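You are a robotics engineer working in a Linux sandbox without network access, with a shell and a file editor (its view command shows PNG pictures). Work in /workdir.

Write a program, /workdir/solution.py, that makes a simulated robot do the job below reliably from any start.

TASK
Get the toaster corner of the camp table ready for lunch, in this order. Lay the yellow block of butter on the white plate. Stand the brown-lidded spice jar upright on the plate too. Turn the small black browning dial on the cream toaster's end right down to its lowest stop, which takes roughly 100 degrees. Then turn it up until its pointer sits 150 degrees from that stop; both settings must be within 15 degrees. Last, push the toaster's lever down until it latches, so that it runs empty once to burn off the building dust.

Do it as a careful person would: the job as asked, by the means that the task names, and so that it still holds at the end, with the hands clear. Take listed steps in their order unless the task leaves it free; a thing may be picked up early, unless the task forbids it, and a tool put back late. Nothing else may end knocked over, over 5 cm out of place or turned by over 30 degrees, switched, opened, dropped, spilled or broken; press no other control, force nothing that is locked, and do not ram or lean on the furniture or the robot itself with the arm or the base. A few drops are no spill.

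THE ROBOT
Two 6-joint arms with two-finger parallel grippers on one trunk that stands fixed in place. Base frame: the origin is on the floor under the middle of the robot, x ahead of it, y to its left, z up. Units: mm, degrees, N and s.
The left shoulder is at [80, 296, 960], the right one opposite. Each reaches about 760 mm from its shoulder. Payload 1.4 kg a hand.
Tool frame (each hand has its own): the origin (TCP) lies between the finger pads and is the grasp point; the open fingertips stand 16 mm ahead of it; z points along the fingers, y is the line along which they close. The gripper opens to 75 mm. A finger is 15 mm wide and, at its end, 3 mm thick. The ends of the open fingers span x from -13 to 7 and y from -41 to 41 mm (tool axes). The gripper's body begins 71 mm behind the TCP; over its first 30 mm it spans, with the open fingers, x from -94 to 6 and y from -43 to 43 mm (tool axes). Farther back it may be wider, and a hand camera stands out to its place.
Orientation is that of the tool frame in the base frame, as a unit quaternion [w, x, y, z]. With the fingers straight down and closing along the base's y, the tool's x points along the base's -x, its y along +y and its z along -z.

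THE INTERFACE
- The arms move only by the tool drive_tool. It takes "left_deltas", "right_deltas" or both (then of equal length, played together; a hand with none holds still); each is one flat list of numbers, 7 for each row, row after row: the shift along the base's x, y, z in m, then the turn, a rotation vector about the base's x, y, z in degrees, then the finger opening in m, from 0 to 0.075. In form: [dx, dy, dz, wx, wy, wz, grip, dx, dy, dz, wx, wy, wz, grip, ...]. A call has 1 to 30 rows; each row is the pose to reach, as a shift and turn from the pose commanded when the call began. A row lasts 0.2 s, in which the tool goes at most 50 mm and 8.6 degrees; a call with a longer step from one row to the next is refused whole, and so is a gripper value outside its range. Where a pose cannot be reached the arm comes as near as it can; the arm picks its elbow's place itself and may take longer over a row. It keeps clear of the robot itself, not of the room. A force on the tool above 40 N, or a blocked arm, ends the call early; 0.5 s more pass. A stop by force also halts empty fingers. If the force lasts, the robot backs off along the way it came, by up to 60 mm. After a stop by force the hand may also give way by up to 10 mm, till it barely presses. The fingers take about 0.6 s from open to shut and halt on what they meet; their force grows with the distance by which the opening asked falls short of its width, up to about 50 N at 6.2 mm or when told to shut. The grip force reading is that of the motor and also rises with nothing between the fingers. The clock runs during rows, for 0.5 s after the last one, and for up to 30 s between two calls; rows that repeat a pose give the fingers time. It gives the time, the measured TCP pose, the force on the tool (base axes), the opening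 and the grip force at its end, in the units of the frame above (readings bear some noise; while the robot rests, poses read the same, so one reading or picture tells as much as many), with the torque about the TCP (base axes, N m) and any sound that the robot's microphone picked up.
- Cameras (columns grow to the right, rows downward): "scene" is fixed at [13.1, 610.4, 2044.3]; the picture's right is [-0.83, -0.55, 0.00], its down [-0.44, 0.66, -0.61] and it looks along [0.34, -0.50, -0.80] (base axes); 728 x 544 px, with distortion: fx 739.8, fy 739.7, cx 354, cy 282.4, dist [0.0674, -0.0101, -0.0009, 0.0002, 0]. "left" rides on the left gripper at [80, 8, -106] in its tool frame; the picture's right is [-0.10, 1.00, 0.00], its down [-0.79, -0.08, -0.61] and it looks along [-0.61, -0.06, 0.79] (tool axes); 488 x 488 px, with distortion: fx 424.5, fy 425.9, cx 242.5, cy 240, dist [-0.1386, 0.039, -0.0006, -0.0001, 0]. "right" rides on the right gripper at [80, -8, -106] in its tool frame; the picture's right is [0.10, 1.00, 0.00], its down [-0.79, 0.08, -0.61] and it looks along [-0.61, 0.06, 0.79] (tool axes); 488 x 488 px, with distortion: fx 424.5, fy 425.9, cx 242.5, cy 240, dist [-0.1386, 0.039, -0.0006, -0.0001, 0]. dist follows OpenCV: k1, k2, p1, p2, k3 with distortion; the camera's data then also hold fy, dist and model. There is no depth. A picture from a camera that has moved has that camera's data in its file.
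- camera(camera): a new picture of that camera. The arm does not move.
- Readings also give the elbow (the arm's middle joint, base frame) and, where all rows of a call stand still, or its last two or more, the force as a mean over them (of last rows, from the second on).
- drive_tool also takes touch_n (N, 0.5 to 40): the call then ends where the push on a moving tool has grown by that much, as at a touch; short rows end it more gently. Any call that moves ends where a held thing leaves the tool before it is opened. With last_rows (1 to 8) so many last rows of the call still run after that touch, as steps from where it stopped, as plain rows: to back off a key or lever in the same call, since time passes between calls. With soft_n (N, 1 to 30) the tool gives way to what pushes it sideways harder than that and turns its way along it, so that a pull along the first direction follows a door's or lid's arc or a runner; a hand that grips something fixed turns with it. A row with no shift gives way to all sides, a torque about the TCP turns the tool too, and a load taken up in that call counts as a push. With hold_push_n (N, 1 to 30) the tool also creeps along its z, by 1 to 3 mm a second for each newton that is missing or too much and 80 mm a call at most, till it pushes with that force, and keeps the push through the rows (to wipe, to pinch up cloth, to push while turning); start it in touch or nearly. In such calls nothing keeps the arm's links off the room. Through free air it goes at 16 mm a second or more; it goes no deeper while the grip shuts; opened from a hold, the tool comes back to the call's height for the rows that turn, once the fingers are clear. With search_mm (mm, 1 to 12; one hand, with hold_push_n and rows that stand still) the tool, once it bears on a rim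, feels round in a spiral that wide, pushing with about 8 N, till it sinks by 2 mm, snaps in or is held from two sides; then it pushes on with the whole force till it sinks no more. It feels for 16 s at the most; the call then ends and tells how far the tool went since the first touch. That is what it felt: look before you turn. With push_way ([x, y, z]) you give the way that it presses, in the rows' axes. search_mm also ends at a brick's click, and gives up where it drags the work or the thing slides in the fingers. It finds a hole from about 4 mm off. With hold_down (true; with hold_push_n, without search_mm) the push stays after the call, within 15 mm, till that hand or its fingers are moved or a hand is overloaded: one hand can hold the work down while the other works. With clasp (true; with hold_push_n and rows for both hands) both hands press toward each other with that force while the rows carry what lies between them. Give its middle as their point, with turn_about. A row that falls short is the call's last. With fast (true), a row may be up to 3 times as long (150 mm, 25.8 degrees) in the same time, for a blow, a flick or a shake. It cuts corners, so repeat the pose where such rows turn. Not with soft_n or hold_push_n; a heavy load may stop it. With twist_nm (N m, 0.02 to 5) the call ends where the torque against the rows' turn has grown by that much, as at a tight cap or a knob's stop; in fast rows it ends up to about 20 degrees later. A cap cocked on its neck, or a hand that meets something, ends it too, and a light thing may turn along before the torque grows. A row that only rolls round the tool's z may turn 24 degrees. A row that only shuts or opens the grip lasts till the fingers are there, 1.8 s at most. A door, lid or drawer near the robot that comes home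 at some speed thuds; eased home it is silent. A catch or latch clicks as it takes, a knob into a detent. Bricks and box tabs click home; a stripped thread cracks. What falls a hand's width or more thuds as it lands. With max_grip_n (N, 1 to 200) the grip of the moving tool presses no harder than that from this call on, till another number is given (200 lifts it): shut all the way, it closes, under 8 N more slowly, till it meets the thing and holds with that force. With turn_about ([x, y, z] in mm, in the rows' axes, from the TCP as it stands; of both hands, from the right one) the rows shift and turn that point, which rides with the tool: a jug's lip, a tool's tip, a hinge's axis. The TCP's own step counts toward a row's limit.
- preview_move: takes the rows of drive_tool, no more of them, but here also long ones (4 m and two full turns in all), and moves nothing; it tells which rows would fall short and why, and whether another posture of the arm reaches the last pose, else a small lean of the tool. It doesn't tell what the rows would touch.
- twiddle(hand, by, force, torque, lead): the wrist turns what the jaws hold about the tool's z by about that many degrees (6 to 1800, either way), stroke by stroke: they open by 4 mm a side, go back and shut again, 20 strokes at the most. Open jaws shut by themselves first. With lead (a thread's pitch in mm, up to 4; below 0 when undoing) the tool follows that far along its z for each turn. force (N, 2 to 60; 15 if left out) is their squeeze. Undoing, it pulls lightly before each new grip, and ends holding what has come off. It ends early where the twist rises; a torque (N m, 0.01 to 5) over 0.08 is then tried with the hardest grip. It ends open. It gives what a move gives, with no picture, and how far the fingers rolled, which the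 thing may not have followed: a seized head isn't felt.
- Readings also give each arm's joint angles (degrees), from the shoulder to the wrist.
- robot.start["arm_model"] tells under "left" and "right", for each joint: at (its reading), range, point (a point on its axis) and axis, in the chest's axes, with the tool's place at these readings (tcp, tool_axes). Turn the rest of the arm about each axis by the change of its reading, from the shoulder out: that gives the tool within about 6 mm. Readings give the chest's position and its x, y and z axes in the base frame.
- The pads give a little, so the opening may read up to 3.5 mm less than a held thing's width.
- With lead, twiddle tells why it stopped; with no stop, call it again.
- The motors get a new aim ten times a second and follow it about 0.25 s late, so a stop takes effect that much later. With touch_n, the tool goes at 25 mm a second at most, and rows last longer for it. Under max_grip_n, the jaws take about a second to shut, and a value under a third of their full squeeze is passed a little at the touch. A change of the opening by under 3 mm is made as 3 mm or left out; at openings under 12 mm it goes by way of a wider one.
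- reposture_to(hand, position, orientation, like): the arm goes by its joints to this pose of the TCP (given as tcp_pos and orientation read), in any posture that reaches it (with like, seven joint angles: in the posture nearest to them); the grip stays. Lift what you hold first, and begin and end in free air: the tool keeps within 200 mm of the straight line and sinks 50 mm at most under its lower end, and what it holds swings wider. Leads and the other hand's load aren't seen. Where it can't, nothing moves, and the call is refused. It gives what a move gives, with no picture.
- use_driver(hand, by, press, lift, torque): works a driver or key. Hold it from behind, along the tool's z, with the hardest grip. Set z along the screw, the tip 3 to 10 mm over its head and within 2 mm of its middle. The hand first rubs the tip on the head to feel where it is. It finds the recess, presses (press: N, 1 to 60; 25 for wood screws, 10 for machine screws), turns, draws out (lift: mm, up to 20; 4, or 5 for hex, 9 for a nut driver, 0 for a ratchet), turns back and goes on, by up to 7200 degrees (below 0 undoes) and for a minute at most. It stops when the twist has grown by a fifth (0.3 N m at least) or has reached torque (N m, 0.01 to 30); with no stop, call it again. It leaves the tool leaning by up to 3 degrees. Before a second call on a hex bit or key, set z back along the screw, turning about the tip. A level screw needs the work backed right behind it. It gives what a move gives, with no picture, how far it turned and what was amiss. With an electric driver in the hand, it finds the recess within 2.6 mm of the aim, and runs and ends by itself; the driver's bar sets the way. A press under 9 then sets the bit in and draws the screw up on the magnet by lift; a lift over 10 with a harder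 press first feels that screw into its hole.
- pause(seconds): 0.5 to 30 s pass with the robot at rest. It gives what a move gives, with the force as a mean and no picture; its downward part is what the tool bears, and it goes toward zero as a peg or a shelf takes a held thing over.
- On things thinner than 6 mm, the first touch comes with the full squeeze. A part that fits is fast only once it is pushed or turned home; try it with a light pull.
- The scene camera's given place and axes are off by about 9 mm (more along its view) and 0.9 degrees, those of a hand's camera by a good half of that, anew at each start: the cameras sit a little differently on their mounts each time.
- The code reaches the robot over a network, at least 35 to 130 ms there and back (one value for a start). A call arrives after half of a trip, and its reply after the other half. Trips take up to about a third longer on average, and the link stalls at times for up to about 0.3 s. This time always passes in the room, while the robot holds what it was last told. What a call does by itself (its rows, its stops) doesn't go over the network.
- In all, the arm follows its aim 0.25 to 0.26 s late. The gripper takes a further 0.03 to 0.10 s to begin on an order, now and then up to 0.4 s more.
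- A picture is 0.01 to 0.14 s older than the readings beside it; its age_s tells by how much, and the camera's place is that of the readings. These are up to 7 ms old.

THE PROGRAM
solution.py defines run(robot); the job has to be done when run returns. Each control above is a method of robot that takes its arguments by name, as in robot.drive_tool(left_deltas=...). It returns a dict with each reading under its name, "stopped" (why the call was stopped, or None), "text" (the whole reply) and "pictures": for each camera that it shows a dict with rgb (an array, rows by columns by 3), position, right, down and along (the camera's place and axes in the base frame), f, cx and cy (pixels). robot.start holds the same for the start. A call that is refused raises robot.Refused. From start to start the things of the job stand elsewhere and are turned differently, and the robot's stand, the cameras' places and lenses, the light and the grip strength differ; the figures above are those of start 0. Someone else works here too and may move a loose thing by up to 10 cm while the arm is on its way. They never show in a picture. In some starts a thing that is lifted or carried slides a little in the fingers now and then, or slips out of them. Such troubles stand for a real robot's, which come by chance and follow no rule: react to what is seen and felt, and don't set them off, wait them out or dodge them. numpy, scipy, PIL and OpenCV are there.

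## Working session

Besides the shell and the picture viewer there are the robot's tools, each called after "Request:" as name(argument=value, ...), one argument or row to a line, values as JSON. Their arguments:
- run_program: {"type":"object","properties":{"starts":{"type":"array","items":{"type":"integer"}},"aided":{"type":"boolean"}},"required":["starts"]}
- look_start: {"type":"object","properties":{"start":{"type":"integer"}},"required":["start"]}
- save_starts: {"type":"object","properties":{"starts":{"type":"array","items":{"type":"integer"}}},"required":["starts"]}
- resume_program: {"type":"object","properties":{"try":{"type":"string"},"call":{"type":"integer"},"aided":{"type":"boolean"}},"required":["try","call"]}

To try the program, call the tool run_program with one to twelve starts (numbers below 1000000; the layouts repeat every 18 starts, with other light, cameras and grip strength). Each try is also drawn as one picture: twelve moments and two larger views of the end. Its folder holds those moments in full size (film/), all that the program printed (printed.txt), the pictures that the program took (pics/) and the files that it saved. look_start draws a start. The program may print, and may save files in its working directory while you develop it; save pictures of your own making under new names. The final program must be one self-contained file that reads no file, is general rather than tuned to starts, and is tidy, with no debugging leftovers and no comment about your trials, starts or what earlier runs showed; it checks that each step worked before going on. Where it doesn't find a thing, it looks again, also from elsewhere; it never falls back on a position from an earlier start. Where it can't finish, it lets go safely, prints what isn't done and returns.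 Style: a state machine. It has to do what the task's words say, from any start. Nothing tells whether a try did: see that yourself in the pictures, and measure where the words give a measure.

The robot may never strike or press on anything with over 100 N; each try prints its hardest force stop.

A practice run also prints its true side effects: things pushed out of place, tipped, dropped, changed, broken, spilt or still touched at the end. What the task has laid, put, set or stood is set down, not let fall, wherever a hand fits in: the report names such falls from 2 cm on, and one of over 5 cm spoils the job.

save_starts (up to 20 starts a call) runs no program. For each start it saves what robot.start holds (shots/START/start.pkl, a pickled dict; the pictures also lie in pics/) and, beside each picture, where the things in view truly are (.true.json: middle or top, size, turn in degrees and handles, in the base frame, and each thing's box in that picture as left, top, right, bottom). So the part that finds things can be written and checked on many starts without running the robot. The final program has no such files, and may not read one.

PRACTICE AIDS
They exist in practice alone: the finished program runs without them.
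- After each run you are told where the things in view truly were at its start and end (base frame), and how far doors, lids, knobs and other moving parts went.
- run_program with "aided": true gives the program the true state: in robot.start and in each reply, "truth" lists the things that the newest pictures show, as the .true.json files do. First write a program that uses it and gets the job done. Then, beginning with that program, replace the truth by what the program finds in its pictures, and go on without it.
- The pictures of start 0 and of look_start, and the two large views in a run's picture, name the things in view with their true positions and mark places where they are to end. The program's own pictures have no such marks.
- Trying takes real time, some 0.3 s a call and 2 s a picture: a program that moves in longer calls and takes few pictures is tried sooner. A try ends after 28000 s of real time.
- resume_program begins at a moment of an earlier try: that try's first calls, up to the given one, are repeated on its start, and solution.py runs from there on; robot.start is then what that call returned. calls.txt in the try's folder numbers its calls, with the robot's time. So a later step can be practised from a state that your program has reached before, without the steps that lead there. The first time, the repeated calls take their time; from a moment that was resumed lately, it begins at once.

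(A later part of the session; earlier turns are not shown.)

Request:
run_program(
  starts=[1000,1001,1002,1003,1004,1005,1006,1007,1008,1009,1010,1011],
)

```text
start 1000: the program ran to its end; ended at 307 s after 164 calls; force stops 0; side effects: none; picture: runs/037_start1000/film.png
truly, at the start (base frame, mm): butter middle [446.0, -58.0, 898.0], turned -14.0 degrees; dinner plate middle [472.0, 143.0, 892.0], turned 2.0 degrees; spice jar middle [547.0, -208.0, 930.0], turned -108.0 degrees; toaster browning dial middle [662.0, -30.0, 918.0], turned to 100.0 degrees (shut 0.0, open 250.0); toaster lever middle [771.0, 0.0, 1006.0], slid to -0.0 (shut 0.0, open 76.0); microwave timer dial middle [380.0, 377.0, 977.0], turned to 0.0 degrees (shut 0.0, open 300.0); microwave power dial middle [380.0, 377.0, 1074.0], turned to 180.0 degrees (shut 0.0, open 180.0); lid middle [547.0, -208.0, 974.0], turned -108.0 degrees; microwave door middle [408.0, 606.0, 1021.0], turned to 0.0 degrees (shut 0.0, open 100.0); toaster cancel button middle [665.0, 30.0, 918.0], slid to -0.0 (shut 0.0, open 2.0); slice of bread middle [588.0, 414.0, 1157.0]; green hand towel middle [689.0, -522.0, 913.0], its own corners [[818.0, -349.0, 913.0], [576.0, -346.0, 913.0], [567.0, -687.0, 913.0], [810.0, -690.0, 913.0]], 100% lying open
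truly, at the end (base frame, mm): butter middle [480.0, 175.0, 904.0], turned -10.0 degrees; dinner plate middle [472.0, 143.0, 892.0], turned 2.0 degrees; spice jar middle [476.0, 103.0, 936.0], turned -96.0 degrees; toaster browning dial middle [661.0, -29.0, 918.0], turned to 150.0 degrees (shut 0.0, open 250.0); toaster lever middle [771.0, 1.0, 931.0], slid to 75.4 (shut 0.0, open 76.0); microwave timer dial middle [380.0, 377.0, 977.0], turned to 0.0 degrees (shut 0.0, open 300.0); microwave power dial middle [380.0, 377.0, 1074.0], turned to 180.0 degrees (shut 0.0, open 180.0); lid middle [476.0, 103.0, 981.0], turned -96.0 degrees; microwave door middle [408.0, 606.0, 1021.0], turned to 0.0 degrees (shut 0.0, open 100.0)
truly, parts that move: toaster browning dial turns from 0 (shut) to 250 (open) degrees: 100 at the start, 0 to 150 on the way, 150 at the end; toaster lever slides from 0 (shut) to 76 (open) mm: -0 at the start, -0 to 75.4 on the way, 75.4 at the end; microwave timer dial turns from 0 (shut) to 300 (open) degrees: 0 at the start, 0 to 0 on the way, 0 at the end; microwave power dial turns from 0 (shut) to 180 (open) degrees: 180 at the start, 180 to 180 on the way, 180 at the end; microwave door turns from 0 (shut) to 100 (open) degrees: 0 at the start, 0 to 0 on the way, 0 at the end; toaster cancel button slides from 0 (shut) to 2 (open) mm: -0 at the start, -0 to -0 on the way, -0 at the end
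done: butter laid on the plate
done: spice jar stood on the plate
done: dial turned down to its stop
done: dial turned up by 150 degrees
done: lever latched

start 1001: the program ran to its end; ended at 440 s after 234 calls; force stops 0; side effects: none; picture: runs/037_start1001/film.png
truly, at the start (base frame, mm): butter middle [538.0, -125.0, 898.0], turned -29.0 degrees; dinner plate middle [495.0, 162.0, 892.0], turned 91.0 degrees; spice jar middle [438.0, -139.0, 930.0], turned -136.0 degrees; toaster browning dial middle [662.0, 20.0, 918.0], turned to 100.0 degrees (shut 0.0, open 250.0); toaster lever middle [771.0, 50.0, 1006.0], slid to -0.0 (shut 0.0, open 76.0); lid middle [438.0, -139.0, 974.0], turned -136.0 degrees; green hand towel middle [689.0, -472.0, 913.0], its own corners [[818.0, -299.0, 913.0], [576.0, -296.0, 913.0], [567.0, -637.0, 913.0], [810.0, -640.0, 913.0]], 100% lying open; toaster cancel button middle [665.0, 80.0, 918.0], slid to -0.0 (shut 0.0, open 2.0)
truly, at the end (base frame, mm): butter middle [503.0, 182.0, 904.0], turned -20.0 degrees; dinner plate middle [495.0, 162.0, 892.0], turned 91.0 degrees; spice jar middle [479.0, 127.0, 936.0], turned -123.0 degrees; toaster browning dial middle [661.0, 22.0, 918.0], turned to 150.2 degrees (shut 0.0, open 250.0); toaster lever middle [771.0, 51.0, 931.0], slid to 75.4 (shut 0.0, open 76.0); lid middle [479.0, 127.0, 981.0], turned -123.0 degrees
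truly, parts that move: toaster browning dial turns from 0 (shut) to 250 (open) degrees: 100 at the start, -0 to 150.3 on the way, 150.2 at the end; toaster lever slides from 0 (shut) to 76 (open) mm: -0 at the start, -0 to 75.4 on the way, 75.4 at the end; toaster cancel button slides from 0 (shut) to 2 (open) mm: -0 at the start, -0 to -0 on the way, -0 at the end
done: butter laid on the plate
done: spice jar stood on the plate
done: dial turned down to its stop
done: dial turned up by 150 degrees
done: lever latched

start 1002: the program ran to its end; ended at 182 s after 116 calls; force stops 0; side effects: none; picture: runs/037_start1002/film.png
truly, at the start (base frame, mm): butter middle [460.0, 10.0, 898.0], turned -78.0 degrees; dinner plate middle [560.0, 230.0, 892.0], turned 180.0 degrees; spice jar middle [490.0, -148.0, 930.0], turned -65.0 degrees; toaster browning dial middle [712.0, 20.0, 918.0], turned to 100.0 degrees (shut 0.0, open 250.0); toaster lever middle [821.0, 50.0, 1006.0], slid to -0.0 (shut 0.0, open 76.0); lid middle [490.0, -148.0, 974.0], turned -65.0 degrees; microwave power dial middle [430.0, 426.0, 1074.0], turned to 180.0 degrees (shut 0.0, open 180.0); microwave door middle [458.0, 656.0, 1021.0], turned to 0.0 degrees (shut 0.0, open 100.0)
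truly, at the end (base frame, mm): butter middle [563.0, 259.0, 904.0], turned -21.0 degrees; dinner plate middle [560.0, 230.0, 892.0], turned 180.0 degrees; spice jar middle [635.0, 25.0, 930.0], turned -48.0 degrees; toaster browning dial middle [712.0, 20.0, 918.0], turned to 100.0 degrees (shut 0.0, open 250.0); toaster lever middle [821.0, 50.0, 1006.0], slid to -0.0 (shut 0.0, open 76.0); microwave timer dial middle [430.0, 426.0, 977.0], turned to 0.0 degrees (shut 0.0, open 300.0); microwave power dial middle [430.0, 426.0, 1074.0], turned to 180.0 degrees (shut 0.0, open 180.0)
truly, parts that move: toaster browning dial turns from 0 (shut) to 250 (open) degrees: 100 at the start, 100 to 100 on the way, 100 at the end; toaster lever slides from 0 (shut) to 76 (open) mm: -0 at the start, -0 to -0 on the way, -0 at the end; microwave power dial turns from 0 (shut) to 180 (open) degrees: 180 at the start, 180 to 180 on the way, 180 at the end; microwave door turns from 0 (shut) to 100 (open) degrees: 0 at the start, 0 to 0 on the way, 0 at the end; microwave timer dial turns from 0 (shut) to 300 (open) degrees: 0 at the start, 0 to 0 on the way, 0 at the end; toaster cancel button slides from 0 (shut) to 2 (open) mm: -0 at the start, -0 to -0 on the way, -0 at the end
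done: butter laid on the plate
CARRY: the left arm was stopped: stopped in row 4 (left hand): the held thing left the tool; the commanded pose is now the measured one
the jar is set down again: it has slid in the fingers
SET_DOWN: the left arm was stopped: stopped in row 3 (left hand): the arm was blocked; the commanded pose is now the measured one
CARRY: the left arm was stopped: stopped in row 3 (left hand): the arm was blocked; the commanded pose is now the measured one
CARRY: the left arm was stopped: stopped in row 3 (left hand): the arm was blocked; the commanded pose is now the measured one
CARRY: the left arm was stopped: stopped in row 3 (left hand): the arm was blocked; the commanded pose is now the measured one
CARRY: the left arm was stopped: stopped in row 2 (left hand): the arm was blocked; the commanded pose is now the measured one
CARRY: the left arm was stopped: stopped in row 3 (left hand): the arm was blocked; the commanded pose is now the measured one
not done: spice jar stood on the plate; dial turned down to its stop; dial turned up by 150 degrees; lever latched

start 1003: the program ran to its end; ended at 329 s after 174 calls; force stops 0; side effects: none; picture: runs/037_start1003/film.png
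truly, at the start (base frame, mm): butter middle [456.0, 5.0, 898.0], turned 122.0 degrees; dinner plate middle [524.0, 221.0, 892.0], turned -2.0 degrees; spice jar middle [583.0, -8.0, 930.0], turned -129.0 degrees; toaster browning dial middle [712.0, 20.0, 918.0], turned to 100.0 degrees (shut 0.0, open 250.0); toaster lever middle [821.0, 50.0, 1006.0], slid to -0.0 (shut 0.0, open 76.0); lid middle [583.0, -8.0, 974.0], turned -129.0 degrees
truly, at the end (base frame, mm): butter middle [524.0, 247.0, 904.0], turned 169.0 degrees; dinner plate middle [524.0, 221.0, 892.0], turned -2.0 degrees; spice jar middle [505.0, 185.0, 936.0], turned -124.0 degrees; toaster browning dial middle [711.0, 19.0, 918.0], turned to 149.5 degrees (shut 0.0, open 250.0); toaster lever middle [820.0, 49.0, 931.0], slid to 75.4 (shut 0.0, open 76.0); lid middle [505.0, 185.0, 981.0], turned -124.0 degrees
truly, parts that move: toaster browning dial turns from 0 (shut) to 250 (open) degrees: 100 at the start, 0 to 153.3 on the way, 149.5 at the end; toaster lever slides from 0 (shut) to 76 (open) mm: -0 at the start, -0 to 75.4 on the way, 75.4 at the end; toaster cancel button slides from 0 (shut) to 2 (open) mm: -0 at the start, -0 to -0 on the way, -0 at the end
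done: butter laid on the plate
done: spice jar stood on the plate
done: dial turned down to its stop
done: dial turned up by 150 degrees
done: lever latched

start 1004: the program ran to its end; ended at 358 s after 185 calls; force stops 0; side effects: none; picture: runs/037_start1004/film.png
truly, at the start (base frame, mm): butter middle [466.0, 12.0, 898.0], turned -13.0 degrees; dinner plate middle [426.0, 234.0, 892.0], turned -175.0 degrees; spice jar middle [478.0, -73.0, 930.0], turned 155.0 degrees; toaster browning dial middle [612.0, 20.0, 918.0], turned to 100.0 degrees (shut 0.0, open 250.0); toaster lever middle [721.0, 50.0, 1006.0], slid to -0.0 (shut 0.0, open 76.0); microwave timer dial middle [330.0, 426.0, 977.0], turned to 0.0 degrees (shut 0.0, open 300.0); microwave door middle [358.0, 656.0, 1021.0], turned to 0.0 degrees (shut 0.0, open 100.0); toaster cancel button middle [615.0, 80.0, 918.0], slid to -0.0 (shut 0.0, open 2.0); slice of bread middle [608.0, 531.0, 1157.0]; lid middle [478.0, -73.0, 974.0], turned 155.0 degrees; green hand towel middle [639.0, -472.0, 913.0], its own corners [[768.0, -299.0, 913.0], [526.0, -296.0, 913.0], [517.0, -637.0, 913.0], [760.0, -640.0, 913.0]], 100% lying open
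truly, at the end (base frame, mm): butter middle [432.0, 266.0, 904.0], turned -10.0 degrees; dinner plate middle [426.0, 234.0, 892.0], turned -175.0 degrees; spice jar middle [424.0, 202.0, 936.0], turned 154.0 degrees; toaster browning dial middle [611.0, 20.0, 918.0], turned to 150.0 degrees (shut 0.0, open 250.0); toaster lever middle [721.0, 50.0, 931.0], slid to 75.4 (shut 0.0, open 76.0); microwave timer dial middle [330.0, 426.0, 977.0], turned to 0.0 degrees (shut 0.0, open 300.0); microwave power dial middle [330.0, 426.0, 1074.0], turned to 180.0 degrees (shut 0.0, open 180.0); lid middle [424.0, 202.0, 981.0], turned 154.0 degrees; microwave door middle [358.0, 656.0, 1021.0], turned to 0.0 degrees (shut 0.0, open 100.0)
truly, parts that move: toaster browning dial turns from 0 (shut) to 250 (open) degrees: 100 at the start, -0 to 150 on the way, 150 at the end; toaster lever slides from 0 (shut) to 76 (open) mm: -0 at the start, -0 to 75.4 on the way, 75.4 at the end; microwave timer dial turns from 0 (shut) to 300 (open) degrees: 0 at the start, 0 to 0 on the way, 0 at the end; microwave door turns from 0 (shut) to 100 (open) degrees: 0 at the start, 0 to 0 on the way, 0 at the end; toaster cancel button slides from 0 (shut) to 2 (open) mm: -0 at the start, -0 to -0 on the way, -0 at the end; microwave power dial turns from 0 (shut) to 180 (open) degrees: 180 at the start, 180 to 180 on the way, 180 at the end
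done: butter laid on the plate
done: spice jar stood on the plate
done: dial turned down to its stop
done: dial turned up by 150 degrees
done: lever latched

start 1005: the program ran to its end; ended at 381 s after 196 calls; force stops 0; side effects: none; picture: runs/037_start1005/film.png
truly, at the start (base frame, mm): butter middle [399.0, -98.0, 898.0], turned -81.0 degrees; dinner plate middle [510.0, 130.0, 892.0], turned 180.0 degrees; spice jar middle [533.0, -110.0, 930.0], turned -68.0 degrees; toaster browning dial middle [662.0, -80.0, 918.0], turned to 100.0 degrees (shut 0.0, open 250.0); toaster lever middle [771.0, -50.0, 1006.0], slid to -0.0 (shut 0.0, open 76.0); microwave door middle [408.0, 556.0, 1021.0], turned to 0.0 degrees (shut 0.0, open 100.0); microwave power dial middle [380.0, 327.0, 1074.0], turned to 180.0 degrees (shut 0.0, open 180.0); microwave timer dial middle [380.0, 327.0, 977.0], turned to 0.0 degrees (shut 0.0, open 300.0); lid middle [533.0, -110.0, 974.0], turned -68.0 degrees; slice of bread middle [533.0, 431.0, 1157.0]; slice of bread middle [533.0, 571.0, 1157.0]; microwave turntable middle [573.0, 548.0, 928.0], turned to 0.0 degrees (shut 0.0, open 90.0)
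truly, at the end (base frame, mm): butter middle [521.0, 157.0, 904.0], turned -9.0 degrees; dinner plate middle [510.0, 130.0, 892.0], turned 180.0 degrees; spice jar middle [509.0, 92.0, 936.0], turned -68.0 degrees; toaster browning dial middle [661.0, -79.0, 918.0], turned to 149.5 degrees (shut 0.0, open 250.0); toaster lever middle [771.0, -50.0, 931.0], slid to 75.4 (shut 0.0, open 76.0); microwave timer dial middle [380.0, 327.0, 977.0], turned to 0.0 degrees (shut 0.0, open 300.0); microwave power dial middle [380.0, 327.0, 1074.0], turned to 180.0 degrees (shut 0.0, open 180.0); microwave door middle [408.0, 556.0, 1021.0], turned to 0.0 degrees (shut 0.0, open 100.0); lid middle [509.0, 92.0, 981.0], turned -68.0 degrees; slice of bread middle [533.0, 431.0, 1157.0]
truly, parts that move: toaster browning dial turns from 0 (shut) to 250 (open) degrees: 100 at the start, -0 to 154.3 on the way, 149.5 at the end; toaster lever slides from 0 (shut) to 76 (open) mm: -0 at the start, -0 to 75.4 on the way, 75.4 at the end; microwave door turns from 0 (shut) to 100 (open) degrees: 0 at the start, 0 to 0 on the way, 0 at the end; microwave power dial turns from 0 (shut) to 180 (open) degrees: 180 at the start, 180 to 180 on the way, 180 at the end; microwave timer dial turns from 0 (shut) to 300 (open) degrees: 0 at the start, 0 to 0 on the way, 0 at the end; microwave turntable turns from 0 (shut) to 90 (open) degrees: 0 at the start, 0 to 0 on the way, 0 at the end; toaster cancel button slides from 0 (shut) to 2 (open) mm: -0 at the start, -0 to -0 on the way, -0 at the end
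done: butter laid on the plate
done: spice jar stood on the plate
done: dial turned down to its stop
done: dial turned up by 150 degrees
done: lever latched

start 1006: the program ran to its end; ended at 359 s after 193 calls; force stops 1, the hardest at 40 N; side effects: none; picture: runs/037_start1006/film.png
truly, at the start (base frame, mm): butter middle [487.0, -97.0, 898.0], turned 95.0 degrees; dinner plate middle [500.0, 123.0, 892.0], turned 178.0 degrees; spice jar middle [537.0, -207.0, 930.0], turned 65.0 degrees; toaster browning dial middle [662.0, -80.0, 918.0], turned to 100.0 degrees (shut 0.0, open 250.0); toaster lever middle [771.0, -50.0, 1006.0], slid to -0.0 (shut 0.0, open 76.0); microwave door middle [408.0, 556.0, 1021.0], turned to 0.0 degrees (shut 0.0, open 100.0); microwave power dial middle [380.0, 327.0, 1074.0], turned to 180.0 degrees (shut 0.0, open 180.0); microwave timer dial middle [380.0, 327.0, 977.0], turned to 0.0 degrees (shut 0.0, open 300.0); lid middle [537.0, -207.0, 974.0], turned 65.0 degrees; microwave turntable middle [573.0, 548.0, 928.0], turned to 0.0 degrees (shut 0.0, open 90.0)
truly, at the end (base frame, mm): butter middle [504.0, 148.0, 904.0], turned 158.0 degrees; dinner plate middle [500.0, 123.0, 892.0], turned 178.0 degrees; spice jar middle [475.0, 81.0, 936.0], turned 66.0 degrees; toaster browning dial middle [661.0, -80.0, 918.0], turned to 150.1 degrees (shut 0.0, open 250.0); toaster lever middle [771.0, -50.0, 931.0], slid to 75.4 (shut 0.0, open 76.0); microwave timer dial middle [380.0, 327.0, 977.0], turned to 0.0 degrees (shut 0.0, open 300.0); microwave power dial middle [380.0, 327.0, 1074.0], turned to 180.0 degrees (shut 0.0, open 180.0); microwave door middle [408.0, 556.0, 1021.0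], turned to 0.0 degrees (shut 0.0, open 100.0); lid middle [475.0, 81.0, 981.0], turned 66.0 degrees
truly, parts that move: toaster browning dial turns from 0 (shut) to 250 (open) degrees: 100 at the start, 0 to 150.1 on the way, 150.1 at the end; toaster lever slides from 0 (shut) to 76 (open) mm: -0 at the start, -0 to 75.4 on the way, 75.4 at the end; microwave door turns from 0 (shut) to 100 (open) degrees: 0 at the start, 0 to 0 on the way, 0 at the end; microwave power dial turns from 0 (shut) to 180 (open) degrees: 180 at the start, 180 to 180 on the way, 180 at the end; microwave timer dial turns from 0 (shut) to 300 (open) degrees: 0 at the start, 0 to 0 on the way, 0 at the end; microwave turntable turns from 0 (shut) to 90 (open) degrees: 0 at the start, 0 to 0 on the way, 0 at the end; toaster cancel button slides from 0 (shut) to 2 (open) mm: -0 at the start, -0 to -0 on the way, -0 at the end
the butter is set down again: it has slid in the fingers
done: butter laid on the plate
done: spice jar stood on the plate
done: dial turned down to its stop
done: dial turned up by 150 degrees
PRESS_LEVER: the right arm was stopped: stopped in row 19 (right hand): the force on the tool passed its limit at 40 N (the readings are from after the stop); the commanded pose is now the measured one
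done: lever latched

start 1007: the program ran to its end; ended at 434 s after 229 calls; force stops 0; side effects: none; picture: runs/037_start1007/film.png
truly, at the start (base frame, mm): butter middle [542.0, 11.0, 898.0], turned -139.0 degrees; dinner plate middle [510.0, 230.0, 892.0], turned 180.0 degrees; spice jar middle [426.0, -117.0, 930.0], turned -4.0 degrees; toaster browning dial middle [662.0, 20.0, 918.0], turned to 100.0 degrees (shut 0.0, open 250.0); toaster lever middle [771.0, 50.0, 1006.0], slid to -0.0 (shut 0.0, open 76.0); lid middle [426.0, -117.0, 974.0], turned -4.0 degrees; microwave power dial middle [380.0, 426.0, 1074.0], turned to 180.0 degrees (shut 0.0, open 180.0); microwave door middle [408.0, 656.0, 1021.0], turned to 0.0 degrees (shut 0.0, open 100.0); slice of bread middle [588.0, 418.0, 1157.0]; green hand towel middle [689.0, -472.0, 913.0], its own corners [[818.0, -299.0, 913.0], [576.0, -296.0, 913.0], [567.0, -637.0, 913.0], [810.0, -640.0, 913.0]], 100% lying open; toaster cancel button middle [665.0, 80.0, 918.0], slid to -0.0 (shut 0.0, open 2.0)
truly, at the end (base frame, mm): butter middle [507.0, 260.0, 904.0], turned -161.0 degrees; dinner plate middle [510.0, 230.0, 892.0], turned -180.0 degrees; spice jar middle [530.0, 203.0, 936.0], turned 60.0 degrees; toaster browning dial middle [661.0, 19.0, 918.0], turned to 150.5 degrees (shut 0.0, open 250.0); toaster lever middle [770.0, 50.0, 931.0], slid to 75.4 (shut 0.0, open 76.0); microwave timer dial middle [380.0, 426.0, 977.0], turned to 0.0 degrees (shut 0.0, open 300.0); microwave power dial middle [380.0, 426.0, 1074.0], turned to 180.0 degrees (shut 0.0, open 180.0); lid middle [530.0, 203.0, 981.0], turned 60.0 degrees; microwave door middle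 [408.0, 656.0, 1021.0], turned to 0.0 degrees (shut 0.0, open 100.0)
truly, parts that move: toaster browning dial turns from 0 (shut) to 250 (open) degrees: 100 at the start, 0 to 150.7 on the way, 150.5 at the end; toaster lever slides from 0 (shut) to 76 (open) mm: -0 at the start, -0 to 75.4 on the way, 75.4 at the end; microwave power dial turns from 0 (shut) to 180 (open) degrees: 180 at the start, 180 to 180 on the way, 180 at the end; microwave door turns from 0 (shut) to 100 (open) degrees: 0 at the start, 0 to 0 on the way, 0 at the end; toaster cancel button slides from 0 (shut) to 2 (open) mm: -0 at the start, -0 to -0 on the way, -0 at the end; microwave timer dial turns from 0 (shut) to 300 (open) degrees: 0 at the start, 0 to 0 on the way, 0 at the end
done: butter laid on the plate
done: spice jar stood on the plate
done: dial turned down to its stop
done: dial turned up by 150 degrees
done: lever latched

start 1008: the program ran to its end; ended at 310 s after 159 calls; force stops 0; side effects: none; picture: runs/037_start1008/film.png
truly, at the start (base frame, mm): butter middle [467.0, -68.0, 898.0], turned -169.0 degrees; dinner plate middle [460.0, 180.0, 892.0], turned 180.0 degrees; spice jar middle [463.0, -194.0, 930.0], turned -106.0 degrees; toaster browning dial middle [612.0, -30.0, 918.0], turned to 100.0 degrees (shut 0.0, open 250.0); toaster lever middle [721.0, 0.0, 1006.0], slid to -0.0 (shut 0.0, open 76.0); microwave timer dial middle [330.0, 377.0, 977.0], turned to 0.0 degrees (shut 0.0, open 300.0); lid middle [463.0, -194.0, 974.0], turned -106.0 degrees; toaster cancel button middle [615.0, 30.0, 918.0], slid to -0.0 (shut 0.0, open 2.0); microwave door middle [358.0, 606.0, 1021.0], turned to 0.0 degrees (shut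 0.0, open 100.0); green hand towel middle [639.0, -522.0, 913.0], its own corners [[768.0, -349.0, 913.0], [526.0, -346.0, 913.0], [517.0, -687.0, 913.0], [760.0, -690.0, 913.0]], 100% lying open; slice of bread middle [580.0, 481.0, 1157.0]
truly, at the end (base frame, mm): butter middle [455.0, 207.0, 904.0], turned -171.0 degrees; dinner plate middle [460.0, 180.0, 892.0], turned 180.0 degrees; spice jar middle [468.0, 136.0, 936.0], turned -74.0 degrees; toaster browning dial middle [611.0, -30.0, 918.0], turned to 150.1 degrees (shut 0.0, open 250.0); toaster lever middle [721.0, 0.0, 931.0], slid to 75.4 (shut 0.0, open 76.0); microwave timer dial middle [330.0, 377.0, 977.0], turned to 0.0 degrees (shut 0.0, open 300.0); microwave power dial middle [330.0, 377.0, 1074.0], turned to 180.0 degrees (shut 0.0, open 180.0); lid middle [468.0, 136.0, 981.0], turned -74.0 degrees; microwave door middle [358.0, 606.0, 1021.0], turned to 0.0 degrees (shut 0.0, open 100.0)
truly, parts that move: toaster browning dial turns from 0 (shut) to 250 (open) degrees: 100 at the start, -0 to 151.5 on the way, 150.1 at the end; toaster lever slides from 0 (shut) to 76 (open) mm: -0 at the start, -0 to 75.4 on the way, 75.4 at the end; microwave timer dial turns from 0 (shut) to 300 (open) degrees: 0 at the start, 0 to 0 on the way, 0 at the end; toaster cancel button slides from 0 (shut) to 2 (open) mm: -0 at the start, -0 to -0 on the way, -0 at the end; microwave door turns from 0 (shut) to 100 (open) degrees: 0 at the start, 0 to 0 on the way, 0 at the end; microwave power dial turns from 0 (shut) to 180 (open) degrees: 180 at the start, 180 to 180 on the way, 180 at the end; microwave turntable turns from 0 (shut) to 90 (open) degrees: 0 at the start, 0 to 0 on the way, 0 at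 the end
done: butter laid on the plate
done: spice jar stood on the plate
done: dial turned down to its stop
done: dial turned up by 150 degrees
done: lever latched

start 1009: the program ran to its end; ended at 416 s after 211 calls; force stops 0; side effects: none; picture: runs/037_start1009/film.png
truly, at the start (base frame, mm): butter middle [546.0, -80.0, 898.0], turned -129.0 degrees; dinner plate middle [498.0, 170.0, 892.0], turned 175.0 degrees; spice jar middle [443.0, -101.0, 930.0], turned 147.0 degrees; toaster browning dial middle [662.0, -30.0, 918.0], turned to 100.0 degrees (shut 0.0, open 250.0); toaster lever middle [771.0, 0.0, 1006.0], slid to -0.0 (shut 0.0, open 76.0); microwave power dial middle [380.0, 377.0, 1074.0], turned to 180.0 degrees (shut 0.0, open 180.0); lid middle [443.0, -101.0, 974.0], turned 147.0 degrees; microwave door middle [408.0, 606.0, 1021.0], turned to 0.0 degrees (shut 0.0, open 100.0); toaster cancel button middle [665.0, 30.0, 918.0], slid to -0.0 (shut 0.0, open 2.0); green hand towel middle [689.0, -522.0, 913.0], its own corners [[818.0, -349.0, 913.0], [576.0, -346.0, 913.0], [567.0, -687.0, 913.0], [810.0, -690.0, 913.0]], 100% lying open
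truly, at the end (base frame, mm): butter middle [473.0, 196.0, 904.0], turned -140.0 degrees; dinner plate middle [498.0, 170.0, 892.0], turned 175.0 degrees; spice jar middle [523.0, 145.0, 936.0], turned -156.0 degrees; toaster browning dial middle [661.0, -30.0, 918.0], turned to 149.5 degrees (shut 0.0, open 250.0); toaster lever middle [771.0, 0.0, 931.0], slid to 75.4 (shut 0.0, open 76.0); microwave timer dial middle [380.0, 377.0, 977.0], turned to 0.0 degrees (shut 0.0, open 300.0); microwave power dial middle [380.0, 377.0, 1074.0], turned to 180.0 degrees (shut 0.0, open 180.0); lid middle [523.0, 145.0, 981.0], turned -156.0 degrees; microwave door middle [408.0, 606.0, 1021.0], turned to 0.0 degrees (shut 0.0, open 100.0)
truly, parts that move: toaster browning dial turns from 0 (shut) to 250 (open) degrees: 100 at the start, -0 to 153.6 on the way, 149.5 at the end; toaster lever slides from 0 (shut) to 76 (open) mm: -0 at the start, -0 to 75.4 on the way, 75.4 at the end; microwave power dial turns from 0 (shut) to 180 (open) degrees: 180 at the start, 180 to 180 on the way, 180 at the end; microwave door turns from 0 (shut) to 100 (open) degrees: 0 at the start, 0 to 0 on the way, 0 at the end; toaster cancel button slides from 0 (shut) to 2 (open) mm: -0 at the start, -0 to -0 on the way, -0 at the end; microwave timer dial turns from 0 (shut) to 300 (open) degrees: 0 at the start, 0 to 0 on the way, 0 at the end
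done: butter laid on the plate
done: spice jar stood on the plate
done: dial turned down to its stop
done: dial turned up by 150 degrees
done: lever latched

start 1010: the program ran to its end; ended at 627 s after 287 calls; force stops 0; side effects: butter broken; picture: runs/037_start1010/film.png
truly, at the start (base frame, mm): butter middle [453.0, -17.0, 898.0], turned -126.0 degrees; dinner plate middle [510.0, 230.0, 892.0], turned 180.0 degrees; spice jar middle [451.0, -152.0, 930.0], turned -156.0 degrees; toaster browning dial middle [662.0, 20.0, 918.0], turned to 100.0 degrees (shut 0.0, open 250.0); toaster lever middle [771.0, 50.0, 1006.0], slid to -0.0 (shut 0.0, open 76.0); microwave timer dial middle [380.0, 426.0, 977.0], turned to 0.0 degrees (shut 0.0, open 300.0); lid middle [451.0, -152.0, 974.0], turned -156.0 degrees; microwave power dial middle [380.0, 426.0, 1074.0], turned to 180.0 degrees (shut 0.0, open 180.0); slice of bread middle [469.0, 531.0, 1157.0]; microwave door middle [408.0, 656.0, 1021.0], turned to 0.0 degrees (shut 0.0, open 100.0); green hand towel middle [689.0, -472.0, 913.0], its own corners [[818.0, -299.0, 913.0], [576.0, -296.0, 913.0], [567.0, -637.0, 913.0], [810.0, -640.0, 913.0]], 100% lying open; toaster cancel button middle [665.0, 80.0, 918.0], slid to -0.0 (shut 0.0, open 2.0)
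truly, at the end (base frame, mm): butter middle [503.0, 259.0, 904.0], turned -162.0 degrees; dinner plate middle [510.0, 233.0, 892.0], turned 178.0 degrees; spice jar middle [535.0, 196.0, 936.0], turned -120.0 degrees; toaster browning dial middle [663.0, 22.0, 918.0], turned to 150.0 degrees (shut 0.0, open 250.0); toaster lever middle [772.0, 51.0, 931.0], slid to 75.4 (shut 0.0, open 76.0); microwave timer dial middle [380.0, 426.0, 977.0], turned to 0.0 degrees (shut 0.0, open 300.0); microwave power dial middle [380.0, 426.0, 1074.0], turned to 180.0 degrees (shut 0.0, open 180.0); lid middle [535.0, 196.0, 981.0], turned -120.0 degrees; slice of bread middle [469.0, 531.0, 1157.0]; microwave door middle [408.0, 656.0, 1021.0], turned to 0.0 degrees (shut 0.0, open 100.0)
truly, parts that move: toaster browning dial turns from 0 (shut) to 250 (open) degrees: 100 at the start, 0 to 150 on the way, 150 at the end; toaster lever slides from 0 (shut) to 76 (open) mm: -0 at the start, -0 to 75.4 on the way, 75.4 at the end; microwave timer dial turns from 0 (shut) to 300 (open) degrees: 0 at the start, 0 to 0 on the way, 0 at the end; microwave power dial turns from 0 (shut) to 180 (open) degrees: 180 at the start, 180 to 180 on the way, 180 at the end; microwave door turns from 0 (shut) to 100 (open) degrees: 0 at the start, 0 to 0 on the way, 0 at the end; toaster cancel button slides from 0 (shut) to 2 (open) mm: -0 at the start, -0 to -0 on the way, -0 at the end
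PICK: the butter is 55 mm from where it was
PICK: the butter is not gripped: the fingers are 48 mm apart
CARRY: the left arm was stopped: stopped in row 16 (left hand): the held thing left the tool; the commanded pose is now the measured one
CARRY: the butter has slipped out of the fingers
done: butter laid on the plate
done: spice jar stood on the plate
done: dial turned down to its stop
done: dial turned up by 150 degrees
done: lever latched

start 1011: the program ran to its end; ended at 563 s after 284 calls; force stops 0; side effects: butter broken; picture: runs/037_start1011/film.png
truly, at the start (base frame, mm): butter middle [570.0, 25.0, 898.0], turned 102.0 degrees; dinner plate middle [560.0, 230.0, 892.0], turned 180.0 degrees; spice jar middle [482.0, -154.0, 930.0], turned 131.0 degrees; toaster browning dial middle [712.0, 20.0, 918.0], turned to 100.0 degrees (shut 0.0, open 250.0); toaster lever middle [821.0, 50.0, 1006.0], slid to -0.0 (shut 0.0, open 76.0); microwave timer dial middle [430.0, 426.0, 977.0], turned to 0.0 degrees (shut 0.0, open 300.0); lid middle [482.0, -154.0, 974.0], turned 131.0 degrees; microwave power dial middle [430.0, 426.0, 1074.0], turned to 180.0 degrees (shut 0.0, open 180.0); microwave door middle [458.0, 656.0, 1021.0], turned to 0.0 degrees (shut 0.0, open 100.0)
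truly, at the end (base frame, mm): butter middle [566.0, 249.0, 904.0], turned 158.0 degrees; dinner plate middle [560.0, 230.0, 892.0], turned -180.0 degrees; spice jar middle [547.0, 190.0, 936.0], turned -153.0 degrees; toaster browning dial middle [712.0, 20.0, 918.0], turned to 150.5 degrees (shut 0.0, open 250.0); toaster lever middle [821.0, 50.0, 931.0], slid to 75.4 (shut 0.0, open 76.0); microwave timer dial middle [430.0, 426.0, 977.0], turned to 0.0 degrees (shut 0.0, open 300.0); microwave power dial middle [430.0, 426.0, 1074.0], turned to 180.0 degrees (shut 0.0, open 180.0); lid middle [547.0, 190.0, 981.0], turned -153.0 degrees
truly, parts that move: toaster browning dial turns from 0 (shut) to 250 (open) degrees: 100 at the start, -0 to 150.9 on the way, 150.5 at the end; toaster lever slides from 0 (shut) to 76 (open) mm: -0 at the start, -0 to 75.4 on the way, 75.4 at the end; microwave timer dial turns from 0 (shut) to 300 (open) degrees: 0 at the start, 0 to 0 on the way, 0 at the end; microwave power dial turns from 0 (shut) to 180 (open) degrees: 180 at the start, 180 to 180 on the way, 180 at the end; microwave door turns from 0 (shut) to 100 (open) degrees: 0 at the start, 0 to 0 on the way, 0 at the end; toaster cancel button slides from 0 (shut) to 2 (open) mm: -0 at the start, -0 to -0 on the way, -0 at the end
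PICK: the butter is not in sight where it was
the butter is set down again: it has slid in the fingers
PICK: the butter is not gripped: the fingers are 48 mm apart
done: butter laid on the plate
done: spice jar stood on the plate
done: dial turned down to its stop
done: dial turned up by 150 degrees
done: lever latched
```

```bash
cd /workdir; awk '/== PICK butter/{f=1} f' runs/037_start1011/notes.txt | cut -c1-205 | sed -n 1,110p | grep -v "locate bright\|locate dark"
```

```text
[17] == PICK butter left 12 goal [575.5 215.1 886. ]
[20]  l t58 n63 at [545.  77. 953.] off [ 1.6  0.9 -5.   0.6  0.2  0.3] dq [ 17.3  83.1 -71.9 -25.3 -35.4 -43.2] strain [ 0.   0.2 -0.3  0.2 -0.3 -0.3] F [-7.  2. -2.] gap 75.0 0.2
[21]   locate yellow 1 (array([570. ,  24.2, 877.3]), 101.5, [1.0, 0.58])
[21]   correct left by [-6.1  6.1  0.5 -2.6  0.8  0.9] error [-11.7   9.6  -7.9  -1.5  -0.6   3.8]
[22]  l t60 n2 at [545.  67. 951.] off [-0.8 -2.3 -0.2 -0.4 -0.  -0.2] dq [ 1.8  4.3 -7.3  3.   2.1 -0.5] strain [-0.1  0.7 -1.4  0.9  0.1 -0.3] F [-8.  2. -2.] gap 75.0 0.0
[23]  l t61 n4 at [556.  48. 927.] off [ 0.8  1.1  0.7  0.1 -0.1 -0.4] dq [ 1.9  5.1 -3.5 -2.4  1.4  1.9] strain [ 0.1  0.3 -0.3 -0.   0.3  0.3] F [-9.  4. -2.] gap 75.0 0.1
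[24]   locate yellow 1 None
[24] TROUBLE in pick the butter is not in sight where it was
[24] == RECOVER
[25]  l t62 n2 at [556.  48. 927.] off [ 1.2 -0.6  0.2 -0.  -0.1  0.1] dq [0. 0. 0. 0. 0. 0.] strain [ 0.   0.5 -0.7  0.3  0.2  0.3] F [-7.  4. -2.] gap 75.0 0.1
[26]  l t65 n11 at [537.  98. 988.] off [ 0.9  0.8 -2.   0.3  0.3  0.3] dq [-4.6 -8.1 -0.6 11.3 -2.3 -4.8] strain [ 0.  -0.6  0.7 -0.4 -0.3 -0.2] F [ 1. -2. -2.] gap 75.0 0.0
[26] == PARK
[29]  l t79 n63 at [163. 309. 977.] off [-2.4 -1.  -2.5 -0.4 -0.7 -0.2] dq [-16.2 -84.2  83.1  13.   34.1  46.6] strain [ 0.2  0.8 -0.4 -0.1  0.2  0. ] F [ 2. -2.  1.] gap 75.0 0.0
[29] == SURVEY
[30]   locate yellow 1 (array([562.2,  29.9, 883.6]), 102.4, [1.0, 0.98])
[31]   locate brown 1 (array([ 476.4, -154.2,  881.9]), 1.1, [1.0, 0.95])
[31] == CHOOSE
[31] == PICK butter left 11 goal [529.8 247.1 886. ]
[34]  l t96 n64 at [545.  76. 953.] off [ 1.6 -1.1 -5.3  0.6 -0.1  0.1] dq [ 18.4  86.9 -79.2 -20.6 -32.8 -44. ] strain [-0.1  0.3 -0.5  0.5 -0.5 -0. ] F [-6.  2. -1.] gap 75.0 0.1
[35]   locate yellow 1 (array([563.8,  27.8, 879.6]), 103.0, [1.0, 0.61])
[35]   correct left by [ 1.8  1.3 -0.1 -0.9  0.8 -0.7] error [-9.9 10.9 -8.  -2.5  0.2  3.2]
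[36]  l t97 n1 at [547.  69. 950.] off [ 0.6 -1.2 -1.4 -0.5  0.4 -0.2] dq [ 1.  -0.5  1.3 -2.1  1.2  1.3] strain [ 0.  -0.1 -0.2  0.3  0.2  0. ] F [ 9. -2.  1.] gap 75.0 0.0
[37]  l t98 n4 at [556.  47. 929.] off [ 0.  -0.   3.  -0.  -0.3 -0. ] dq [ 2.2  4.1 -1.8 -3.5  1.8  2. ] strain [ 0.   0.2 -0.1  0.2  0.1  0.1] F [-1.  2. -1.] gap 75.0 0.2
[38]   locate yellow 1 (array([563.1,  30. , 878. ]), 102.5, [1.0, 0.57])
[38]   correct left by [ 1.1 -3.5  2.4  1.2  0.  -0.1] error [-8.8  7.4 -5.6 -1.3  0.2  3. ]
[39]  l t100 n4 at [566.  29. 903.] off [ 2.   1.4 -2.3  0.   0.2  0.2] dq [ 0.9  3.7  0.1 -5.  -0.5  2.1] strain [ 0.2 -0.2  0.4 -0.2  0.1  0.2] F [-10.   4.  -2.] gap 75.0 0.1
[40]  l t101 n1 at [564.  26. 903.] off [-0.4 -2.1 -1.8  0.   0.   0. ] dq [ 0.2 -0.3  0.   0.4  0.  -0.1] strain [-0.1 -0.3  0.2  0.2 -0.   0. ] F [11. -3. -0.] gap 75.0 0.1
[41]  l t104 n8 at [563.  25. 907.] off [-1.  -0.2  4.1  0.1 -0.1 -0.1] dq [0. 0. 0. 0. 0. 0.] strain [-0.2 -0.   0.6 -0.5 -0.1  0.1] F [ 6. -2.  1.] gap 53.0 5.8
[44]  l t107 n11 at [558.  28. 914.] off [ -3.8   2.6 -13.7   0.9   1.9   0.1] dq [ 0.   0.6 -5.7  5.1 -0.   0. ] strain [-0.1 -0.7 -0.5 -1.  -0.2  0.3] F [-10.   4.  -4.] gap 52.7 4.2
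[45]   locate brown 1 (array([ 476.7, -155. ,  880.9]), 1.3, [1.0, 0.95])
[46] == CARRY
[47]  l t109 n4 at [557.  28. 952.] off [-0.1 -0.6  0.3 -0.2 -0.2  0. ] dq [ -0.    4.1 -16.5  12.4  -0.   -0. ] strain [-0.1  0.5 -2.6  0.3 -0.2  0.2] F [-6.  3. -3.] gap 52.7 3.9
[49] == SET_DOWN
[50]  l t110 n2 at [556.  28. 935.] off [-0.2 -0.4 -9.1  0.4  1.1  0. ] dq [ 0.  -1.2  4.1 -2.9 -0.  -0. ] strain [-0.2 -0.5 -2.5 -0.1 -0.2  0.2] F [-3.  1. -4.] gap 52.7 4.7
[51]  l t111 n2 at [558.  30. 930.] off [ 2.3  0.9  2.9  0.  -0.6  0.4] dq [-0.  -3.2  8.2 -6.1  0.  -0.1] strain [-0.1 -0.2 -2.5  0.3 -0.6  0. ] F [10. -3. -1.] gap 52.7 3.6
[52]  l t112 n2 at [557.  28. 929.] off [ 1.2 -1.   6.1 -0.1 -0.5 -0.1] dq [ 0.1  0.   1.5 -0.9 -0.4 -0.2] strain [-0.2 -0.4 -1.  -0.6 -0.7  0.1] F [ 7. -2. -1.] gap 52.7 4.0
[53]  l t113 n2 at [555.  31. 914.] off [-1.1  2.3 -7.3  0.1  0.9  0.3] dq [-0.1 -0.2  2.  -1.3 -0.   0.1] strain [ 0.1 -0.7 -1.9 -0.2 -0.5 -0.1] F [10. -4. -1.] gap 52.7 4.3
[54]  l t114 n2 at [558.  28. 913.] off [ 1.7 -1.3  6.1 -0.1 -0.5  0.1] dq [ 0.2 -0.7  3.2 -3.4  0.2 -0.2] strain [-0.  -0.8 -0.4 -1.1 -0.7 -0.2] F [ 4. -1. -0.] gap 52.7 3.6
[55]  l t115 n2 at [556.  29. 909.] off [ 0.3 -0.3  4.2 -0.5 -0.7 -0. ] dq [-0.1 -0.2  1.9 -1.2 -0.2 -0.1] strain [-0.   0.2 -1.6 -0.  -0.5 -0.3] F [-12.   4.  -4.] gap 52.9 4.0
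[56]  l t116 n2 at [557.  28. 909.] off [ 1.3 -0.4  7.4 -0.3 -0.7 -0.2] dq [ 0.   1.  -0.4  0.3  0.2 -0.1] strain [ 0.   0.6 -0.9 -0.5 -0.5 -0. ] F [ 3. -1.  1.] gap 52.7 4.3
[58]  l t117 n2 at [557.  28. 909.] off [ 1.1 -0.4 -0.4 -0.1  0.2  0.1] dq [0. 0. 0. 0. 0. 0.] strain [ 0.   0.4 -0.6 -0.6 -0.4 -0.1] F [-7.  2. -1.] gap 74.6 0.1
[59]  l t120 n9 at [540.  75. 962.] off [ 2.5 -2.1 -1.9 -0.3 -0.8 -0.1] dq [-4.3 -9.3  3.4  8.7 -2.  -4.3] strain [-0.1  0.6 -1.8  1.2 -0.3 -0.2] F [13. -4.  3.] gap 74.6 0.3
[59] == PARK
[62]  l t134 n63 at [168. 307. 989.] off [-0.3 -0.7  7.4  0.3 -0.1 -0.5] dq [-18.7 -83.6  75.3  21.8  32.6  43.6] strain [-0.9  0.3  0.8 -0.4 -0.7 -0.4] F [ 1. -1.  2.] gap 74.6 0.0
[62] == SURVEY
[63]   locate yellow 1 (array([553.4,  30.5, 882.5]), 110.9, [1.0, 0.98])
[64]   locate brown 1 (array([ 476.1, -153.8,  882.3]), 1.0, [1.0, 0.95])
[64] == CHOOSE
[64] == PICK butter left 18 goal [491.2  32.1 880. ]
[67]  l t154 n62 at [538.  87. 961.] off [ 3.9  4.8 -1.1 -0.4 -0.2  0.4] dq [ 18.2  84.3 -76.9 -17.5 -30.1 -46.4] strain [-0.1  0.2  0.6  0.2 -0.3 -0.2] F [-1.  0. -0.] gap 74.6 0.1
[68]   locate yellow 1 (array([556.8,  25. , 878.1]), 111.3, [1.0, 0.71])
[68]   correct left by [ 0.8 -0.5  5.6  3.1  1.6 -0.3] error [-8.1  7.  -0.   1.8  1.9  2.7]
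[69]  l t156 n2 at [537.  78. 951.] off [ 0.9  1.3 -4.2  0.   0.2  0.4] dq [ 0.6 -3.1  9.6 -9.6 -1.7  1.7] strain [ 0.   0.2 -0.2  0.7 -0.4 -0.3] F [10. -1.  2.] gap 74.6 0.1
[70]  l t157 n4 at [545.  55. 932.] off [-0.  -0.6  3.9 -0.4 -0.1 -0.3] dq [ 2.1  3.7 -1.1 -3.8  0.9  1.8] strain [ 0.1  0.2  0.4  0.2  0.1 -0.1] F [ 2. -1.  1.] gap 74.6 0.1
[71]  l t158 n1 at [545.  55. 930.] off [ 0.7 -0.   2.2 -0.2 -0.4  0.2] dq [ 0.1  0.4 -0.   0.   0.5  0.1] strain [ 0.1  0.7 -0.1  0.7  0.  -0.3] F [ 2. -2.  2.] gap 74.6 0.1
[72]   locate yellow 1 (array([554.5,  29.7, 881.9]), 111.0, [1.0, 0.63])
[72]   correct left by [-0.5 -1.  -1.9  0.4 -0.8 -0. ] error [-8.6  5.9 -2.   2.2  1.1  2.7]
[73]  l t159 n4 at [550.  38. 902.] off [-1.   0.5 -2.6  0.3  0.1 -0.2] dq [ 1.2  5.  -3.4 -1.7  0.   1.7] strain [-0.   0.8 -0.6  0.6 -0.1  0.2] F [-8.  2. -0.] gap 74.6 0.0
[74]  l t164 n8 at [555.  36. 904.] off [ 4.1 -1.7  1.1 -0.2 -0.5  0.5] dq [0. 0. 0. 0. 0. 0.] strain [-0.1  0.3  0.4  0.9 -0.4 -0.4] F [ 2. -0.  2.] gap 49.1 8.3
[77]  l t166 n11 at [546.  40. 909.] off [ -8.    3.5 -15.    1.3   2.8   0.2] dq [-0.   0.1 -4.7  4.6  0.   0. ] strain [-0.1 -0.4 -0.7 -0.5 -0.5 -0.3] F [-8.  3. -3.] gap 49.0 7.3
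[78]   locate brown 1 (array([ 476.9, -155.2,  880.7]), 1.8, [1.0, 0.95])
[79] == CARRY
[80]  l t168 n5 at [487.  40. 923.] off [ 0.3 -0.2 -1.2  0.2  0.5 -0.3] dq [  3.9 -20.6  33.2 -20.9   6.6  12.4] strain [-0.  -0.6 -0.3 -1.3 -0.3  0.1] F [ 8. -3. -1.] gap 49.0 7.1
[81]   locate brown 1 (array([ 476.8, -155.1,  880.8]), 1.1, [1.0, 0.95])
[83]  l t169 n1 at [488.  40. 923.] off [ 1.   0.2 -0.4  0.2 -0.3  0.2] dq [ 0.  -0.5  0.8 -1.1  0.2  0.4] strain [-0.1 -0.6 -0.5 -1.3 -0.6  0.2] F [ 5. -1. -1.] gap 49.0 6.8
[84]   locate brown 1 (array([ 476.8, -155.2,  880.8]), 1.1, [1.0, 0.95])
[85] == SET_DOWN
[86]  l t171 n2 at [491.  40. 919.] off [ 3.8  0.3  3.3 -0.3 -0.4  0.5] dq [-0.   0.5  1.  -1.5 -0.2  0.1] strain [ 0.2 -0.4 -0.1 -1.2 -0.5  0.1] F [-5.  2. -0.] gap 49.0 7.3
[87]  l t172 n3 at [485.  40. 909.] off [-2.1 -0.2 -3.   0.2  0.4 -0.1] dq [ 0.2  0.2  1.2 -0.7 -0.1 -0.3] strain [ 0.  -0.5 -0.5 -1.2 -0.6  0.1] F [-4.  3. -2.] gap 49.0 7.2
[88]  l t173 n2 at [488.  40. 907.] off [ 1.7  0.1  6.  -0.1 -0.3  0.1] dq [-0.1  0.5  1.1 -2.1 -0.   0. ] strain [ 0.1 -0.3  0.4 -2.1 -0.6  0.1] F [-0. -0.  1.] gap 49.0 6.8
[89]  l t174 n2 at [491.  36. 905.] off [ 4.1 -4.   5.4 -1.1 -1.5 -0. ] dq [ 0.1  0.3  1.1 -1.2 -0.   0. ] strain [-0.   0.1  0.1 -0.2 -0.4 -0.2] F [ 7. -2.  1.] gap 49.0 7.3
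[91]  l t175 n2 at [491.  36. 905.] off [ 1.1 -0.4 -0.9 -0.   0.1  0.1] dq [0. 0. 0. 0. 0. 0.] strain [-0.   0.   0.2 -0.3 -0.4 -0.1] F [-1.  0.  1.] gap 75.0 0.0
[92]  l t178 n9 at [462.  82. 961.] off [-1.1  0.5 -0.7 -0.1  0.  -0.1] dq [ -3.9 -10.8   1.6  12.5  -2.   -3.7] strain [ 0.   0.2 -0.3 -0.1 -0.2 -0. ] F [-1. -1. -3.] gap 75.0 0.1
[92] == PARK
[94]  l t189 n50 at [170. 304. 991.] off [ 1.7 -1.8  5.6  0.2 -1.  -0.3] dq [-22.2 -60.3  37.2  41.9  26.2  32.2] strain [-1.1  0.5  0.9 -0.4 -0.6 -0.8] F [1. 1. 1.] gap 75.0 0.0
[94] == SURVEY
[95]   locate yellow 1 (array([496.8,  26.2, 875.2]), 120.3, [1.0, 0.96])
[96]   locate brown 1 (array([ 476.3, -154.2,  881.9]), 0.9, [1.0, 0.95])
[96] == CHOOSE
[96] == PICK butter left 19 goal [563.6 259.4 886. ]
[98]  l t201 n52 at [479.  72. 965.] off [ 4.8  7.8 -3.3 -0.1 -0.   0.4] dq [ 24.3  69.4 -53.3 -28.7 -20.9 -32.2] strain [ 0.2  0.3  0.5  0.  -0.2 -0.1] F [-5.  2. -1.] gap 75.0 0.1
[99]   locate yellow 1 (array([496.9,  21.6, 870.5]), 119.2, [1.0, 0.81])
[99]   correct left by [ 0.   1.4 13.1  3.5  1.9  1.1] error [-8.6  7.3 11.1  5.7  3.   3.8]
[100]  l t202 n2 at [477.  59. 955.] off [-0.2 -0.9 -4.6  0.8  0.4 -0.1] dq [ 0.7 -1.3  7.6 -9.7 -2.4  0.7] strain [-0.1 -0.3  0.7 -0.5 -0.7  0.1] F [ 4. -1.  1.] gap 75.0 0.1
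[101]  l t204 n4 at [484.  45. 931.] off [-1.9  1.8  0.4 -0.1  0.2 -0.2] dq [ 1.1  3.7  0.4 -5.4  0.2  1.4] strain [ 0.1  0.1  0.2 -0.6 -0.4  0.4] F [-2.  0.  0.] gap 75.0 0.0
[102]   locate yellow 1 (array([495. ,  28.3, 887.5]), 120.4, [1.0, 0.75])
[102]   correct left by [-1.   2.3 -8.3 -2.  -0.8 -0. ] error [-9.6  9.6  2.8  3.7  2.2  3.8]
[103]  l t205 n3 at [496.  27. 908.] off [ 1.7 -2.1  3.  -0.5 -0.2  0.4] dq [ 1.9  6.2 -6.7  1.5  2.5  1.1] strain [-0.   0.3  0.4 -0.4 -0.3 -0.2] F [-9.  5. -1.] gap 75.0 0.0
[104]  l t206 n1 at [498.  29. 908.] off [ 3.3  0.1  2.9 -0.3 -0.7 -0.1] dq [-0.1  0.2  0.   0.7  0.  -0.6] strain [ 0.2  0.3  0.7 -0.1 -0.1  0.1] F [-1.  0.  0.] gap 75.0 0.0
[105]  l t207 n1 at [493.  29. 904.] off [-1.7  0.2 -1.4  0.1  0.5  0.3] dq [ 0.2  0.2 -0.   0.6  0.2  0.3] strain [ 0.1  0.3  0.6 -0.3 -0.2 -0.3] F [-3.  1. -0.] gap 75.0 0.0
[106]  l t211 n8 at [494.  29. 904.] off [ 1.  -0.   0.   0.3 -0.2 -0. ] dq [0. 0. 0. 0. 0. 0.] strain [ 0.   0.1  1.  -0.5 -0.5 -0.1] F [0. 1. 1.] gap 47.8 7.3
[107] TROUBLE in pick the butter is not gripped: the fingers are 48 mm apart
[107] == RECOVER
[108]  l t213 n2 at [494.  29. 904.] off [ 1.1 -0.1 -0.1 -0.   0.1  0. ] dq [0. 0. 0. 0. 0. 0.] strain [ 0.   0.1  0.9 -0.5 -0.5 -0.1] F [-0.  0.  1.] gap 74.8 0.0
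[109]  l t215 n11 at [476.  64. 980.] off [ 1.8 -0.1  2.7 -0.  -0.5  0.5] dq [-2.7 -9.4 -2.  12.3 -1.4 -2.5] strain [-0.   0.1  0.3  0.1 -0.4 -0.4] F [-0. -1. -3.] gap 74.8 0.0
[109] == PARK
[111]  l t227 n53 at [166. 308. 993.] off [-1.1 -1.5  2.3  0.2  0.  -0.8] dq [-25.6 -69.1  55.4  28.5  21.   31.5] strain [-1.1  0.2  0.8 -0.5 -0.7 -0.6] F [ 1. -2.  2.] gap 74.8 0.1
[111] == SURVEY
```

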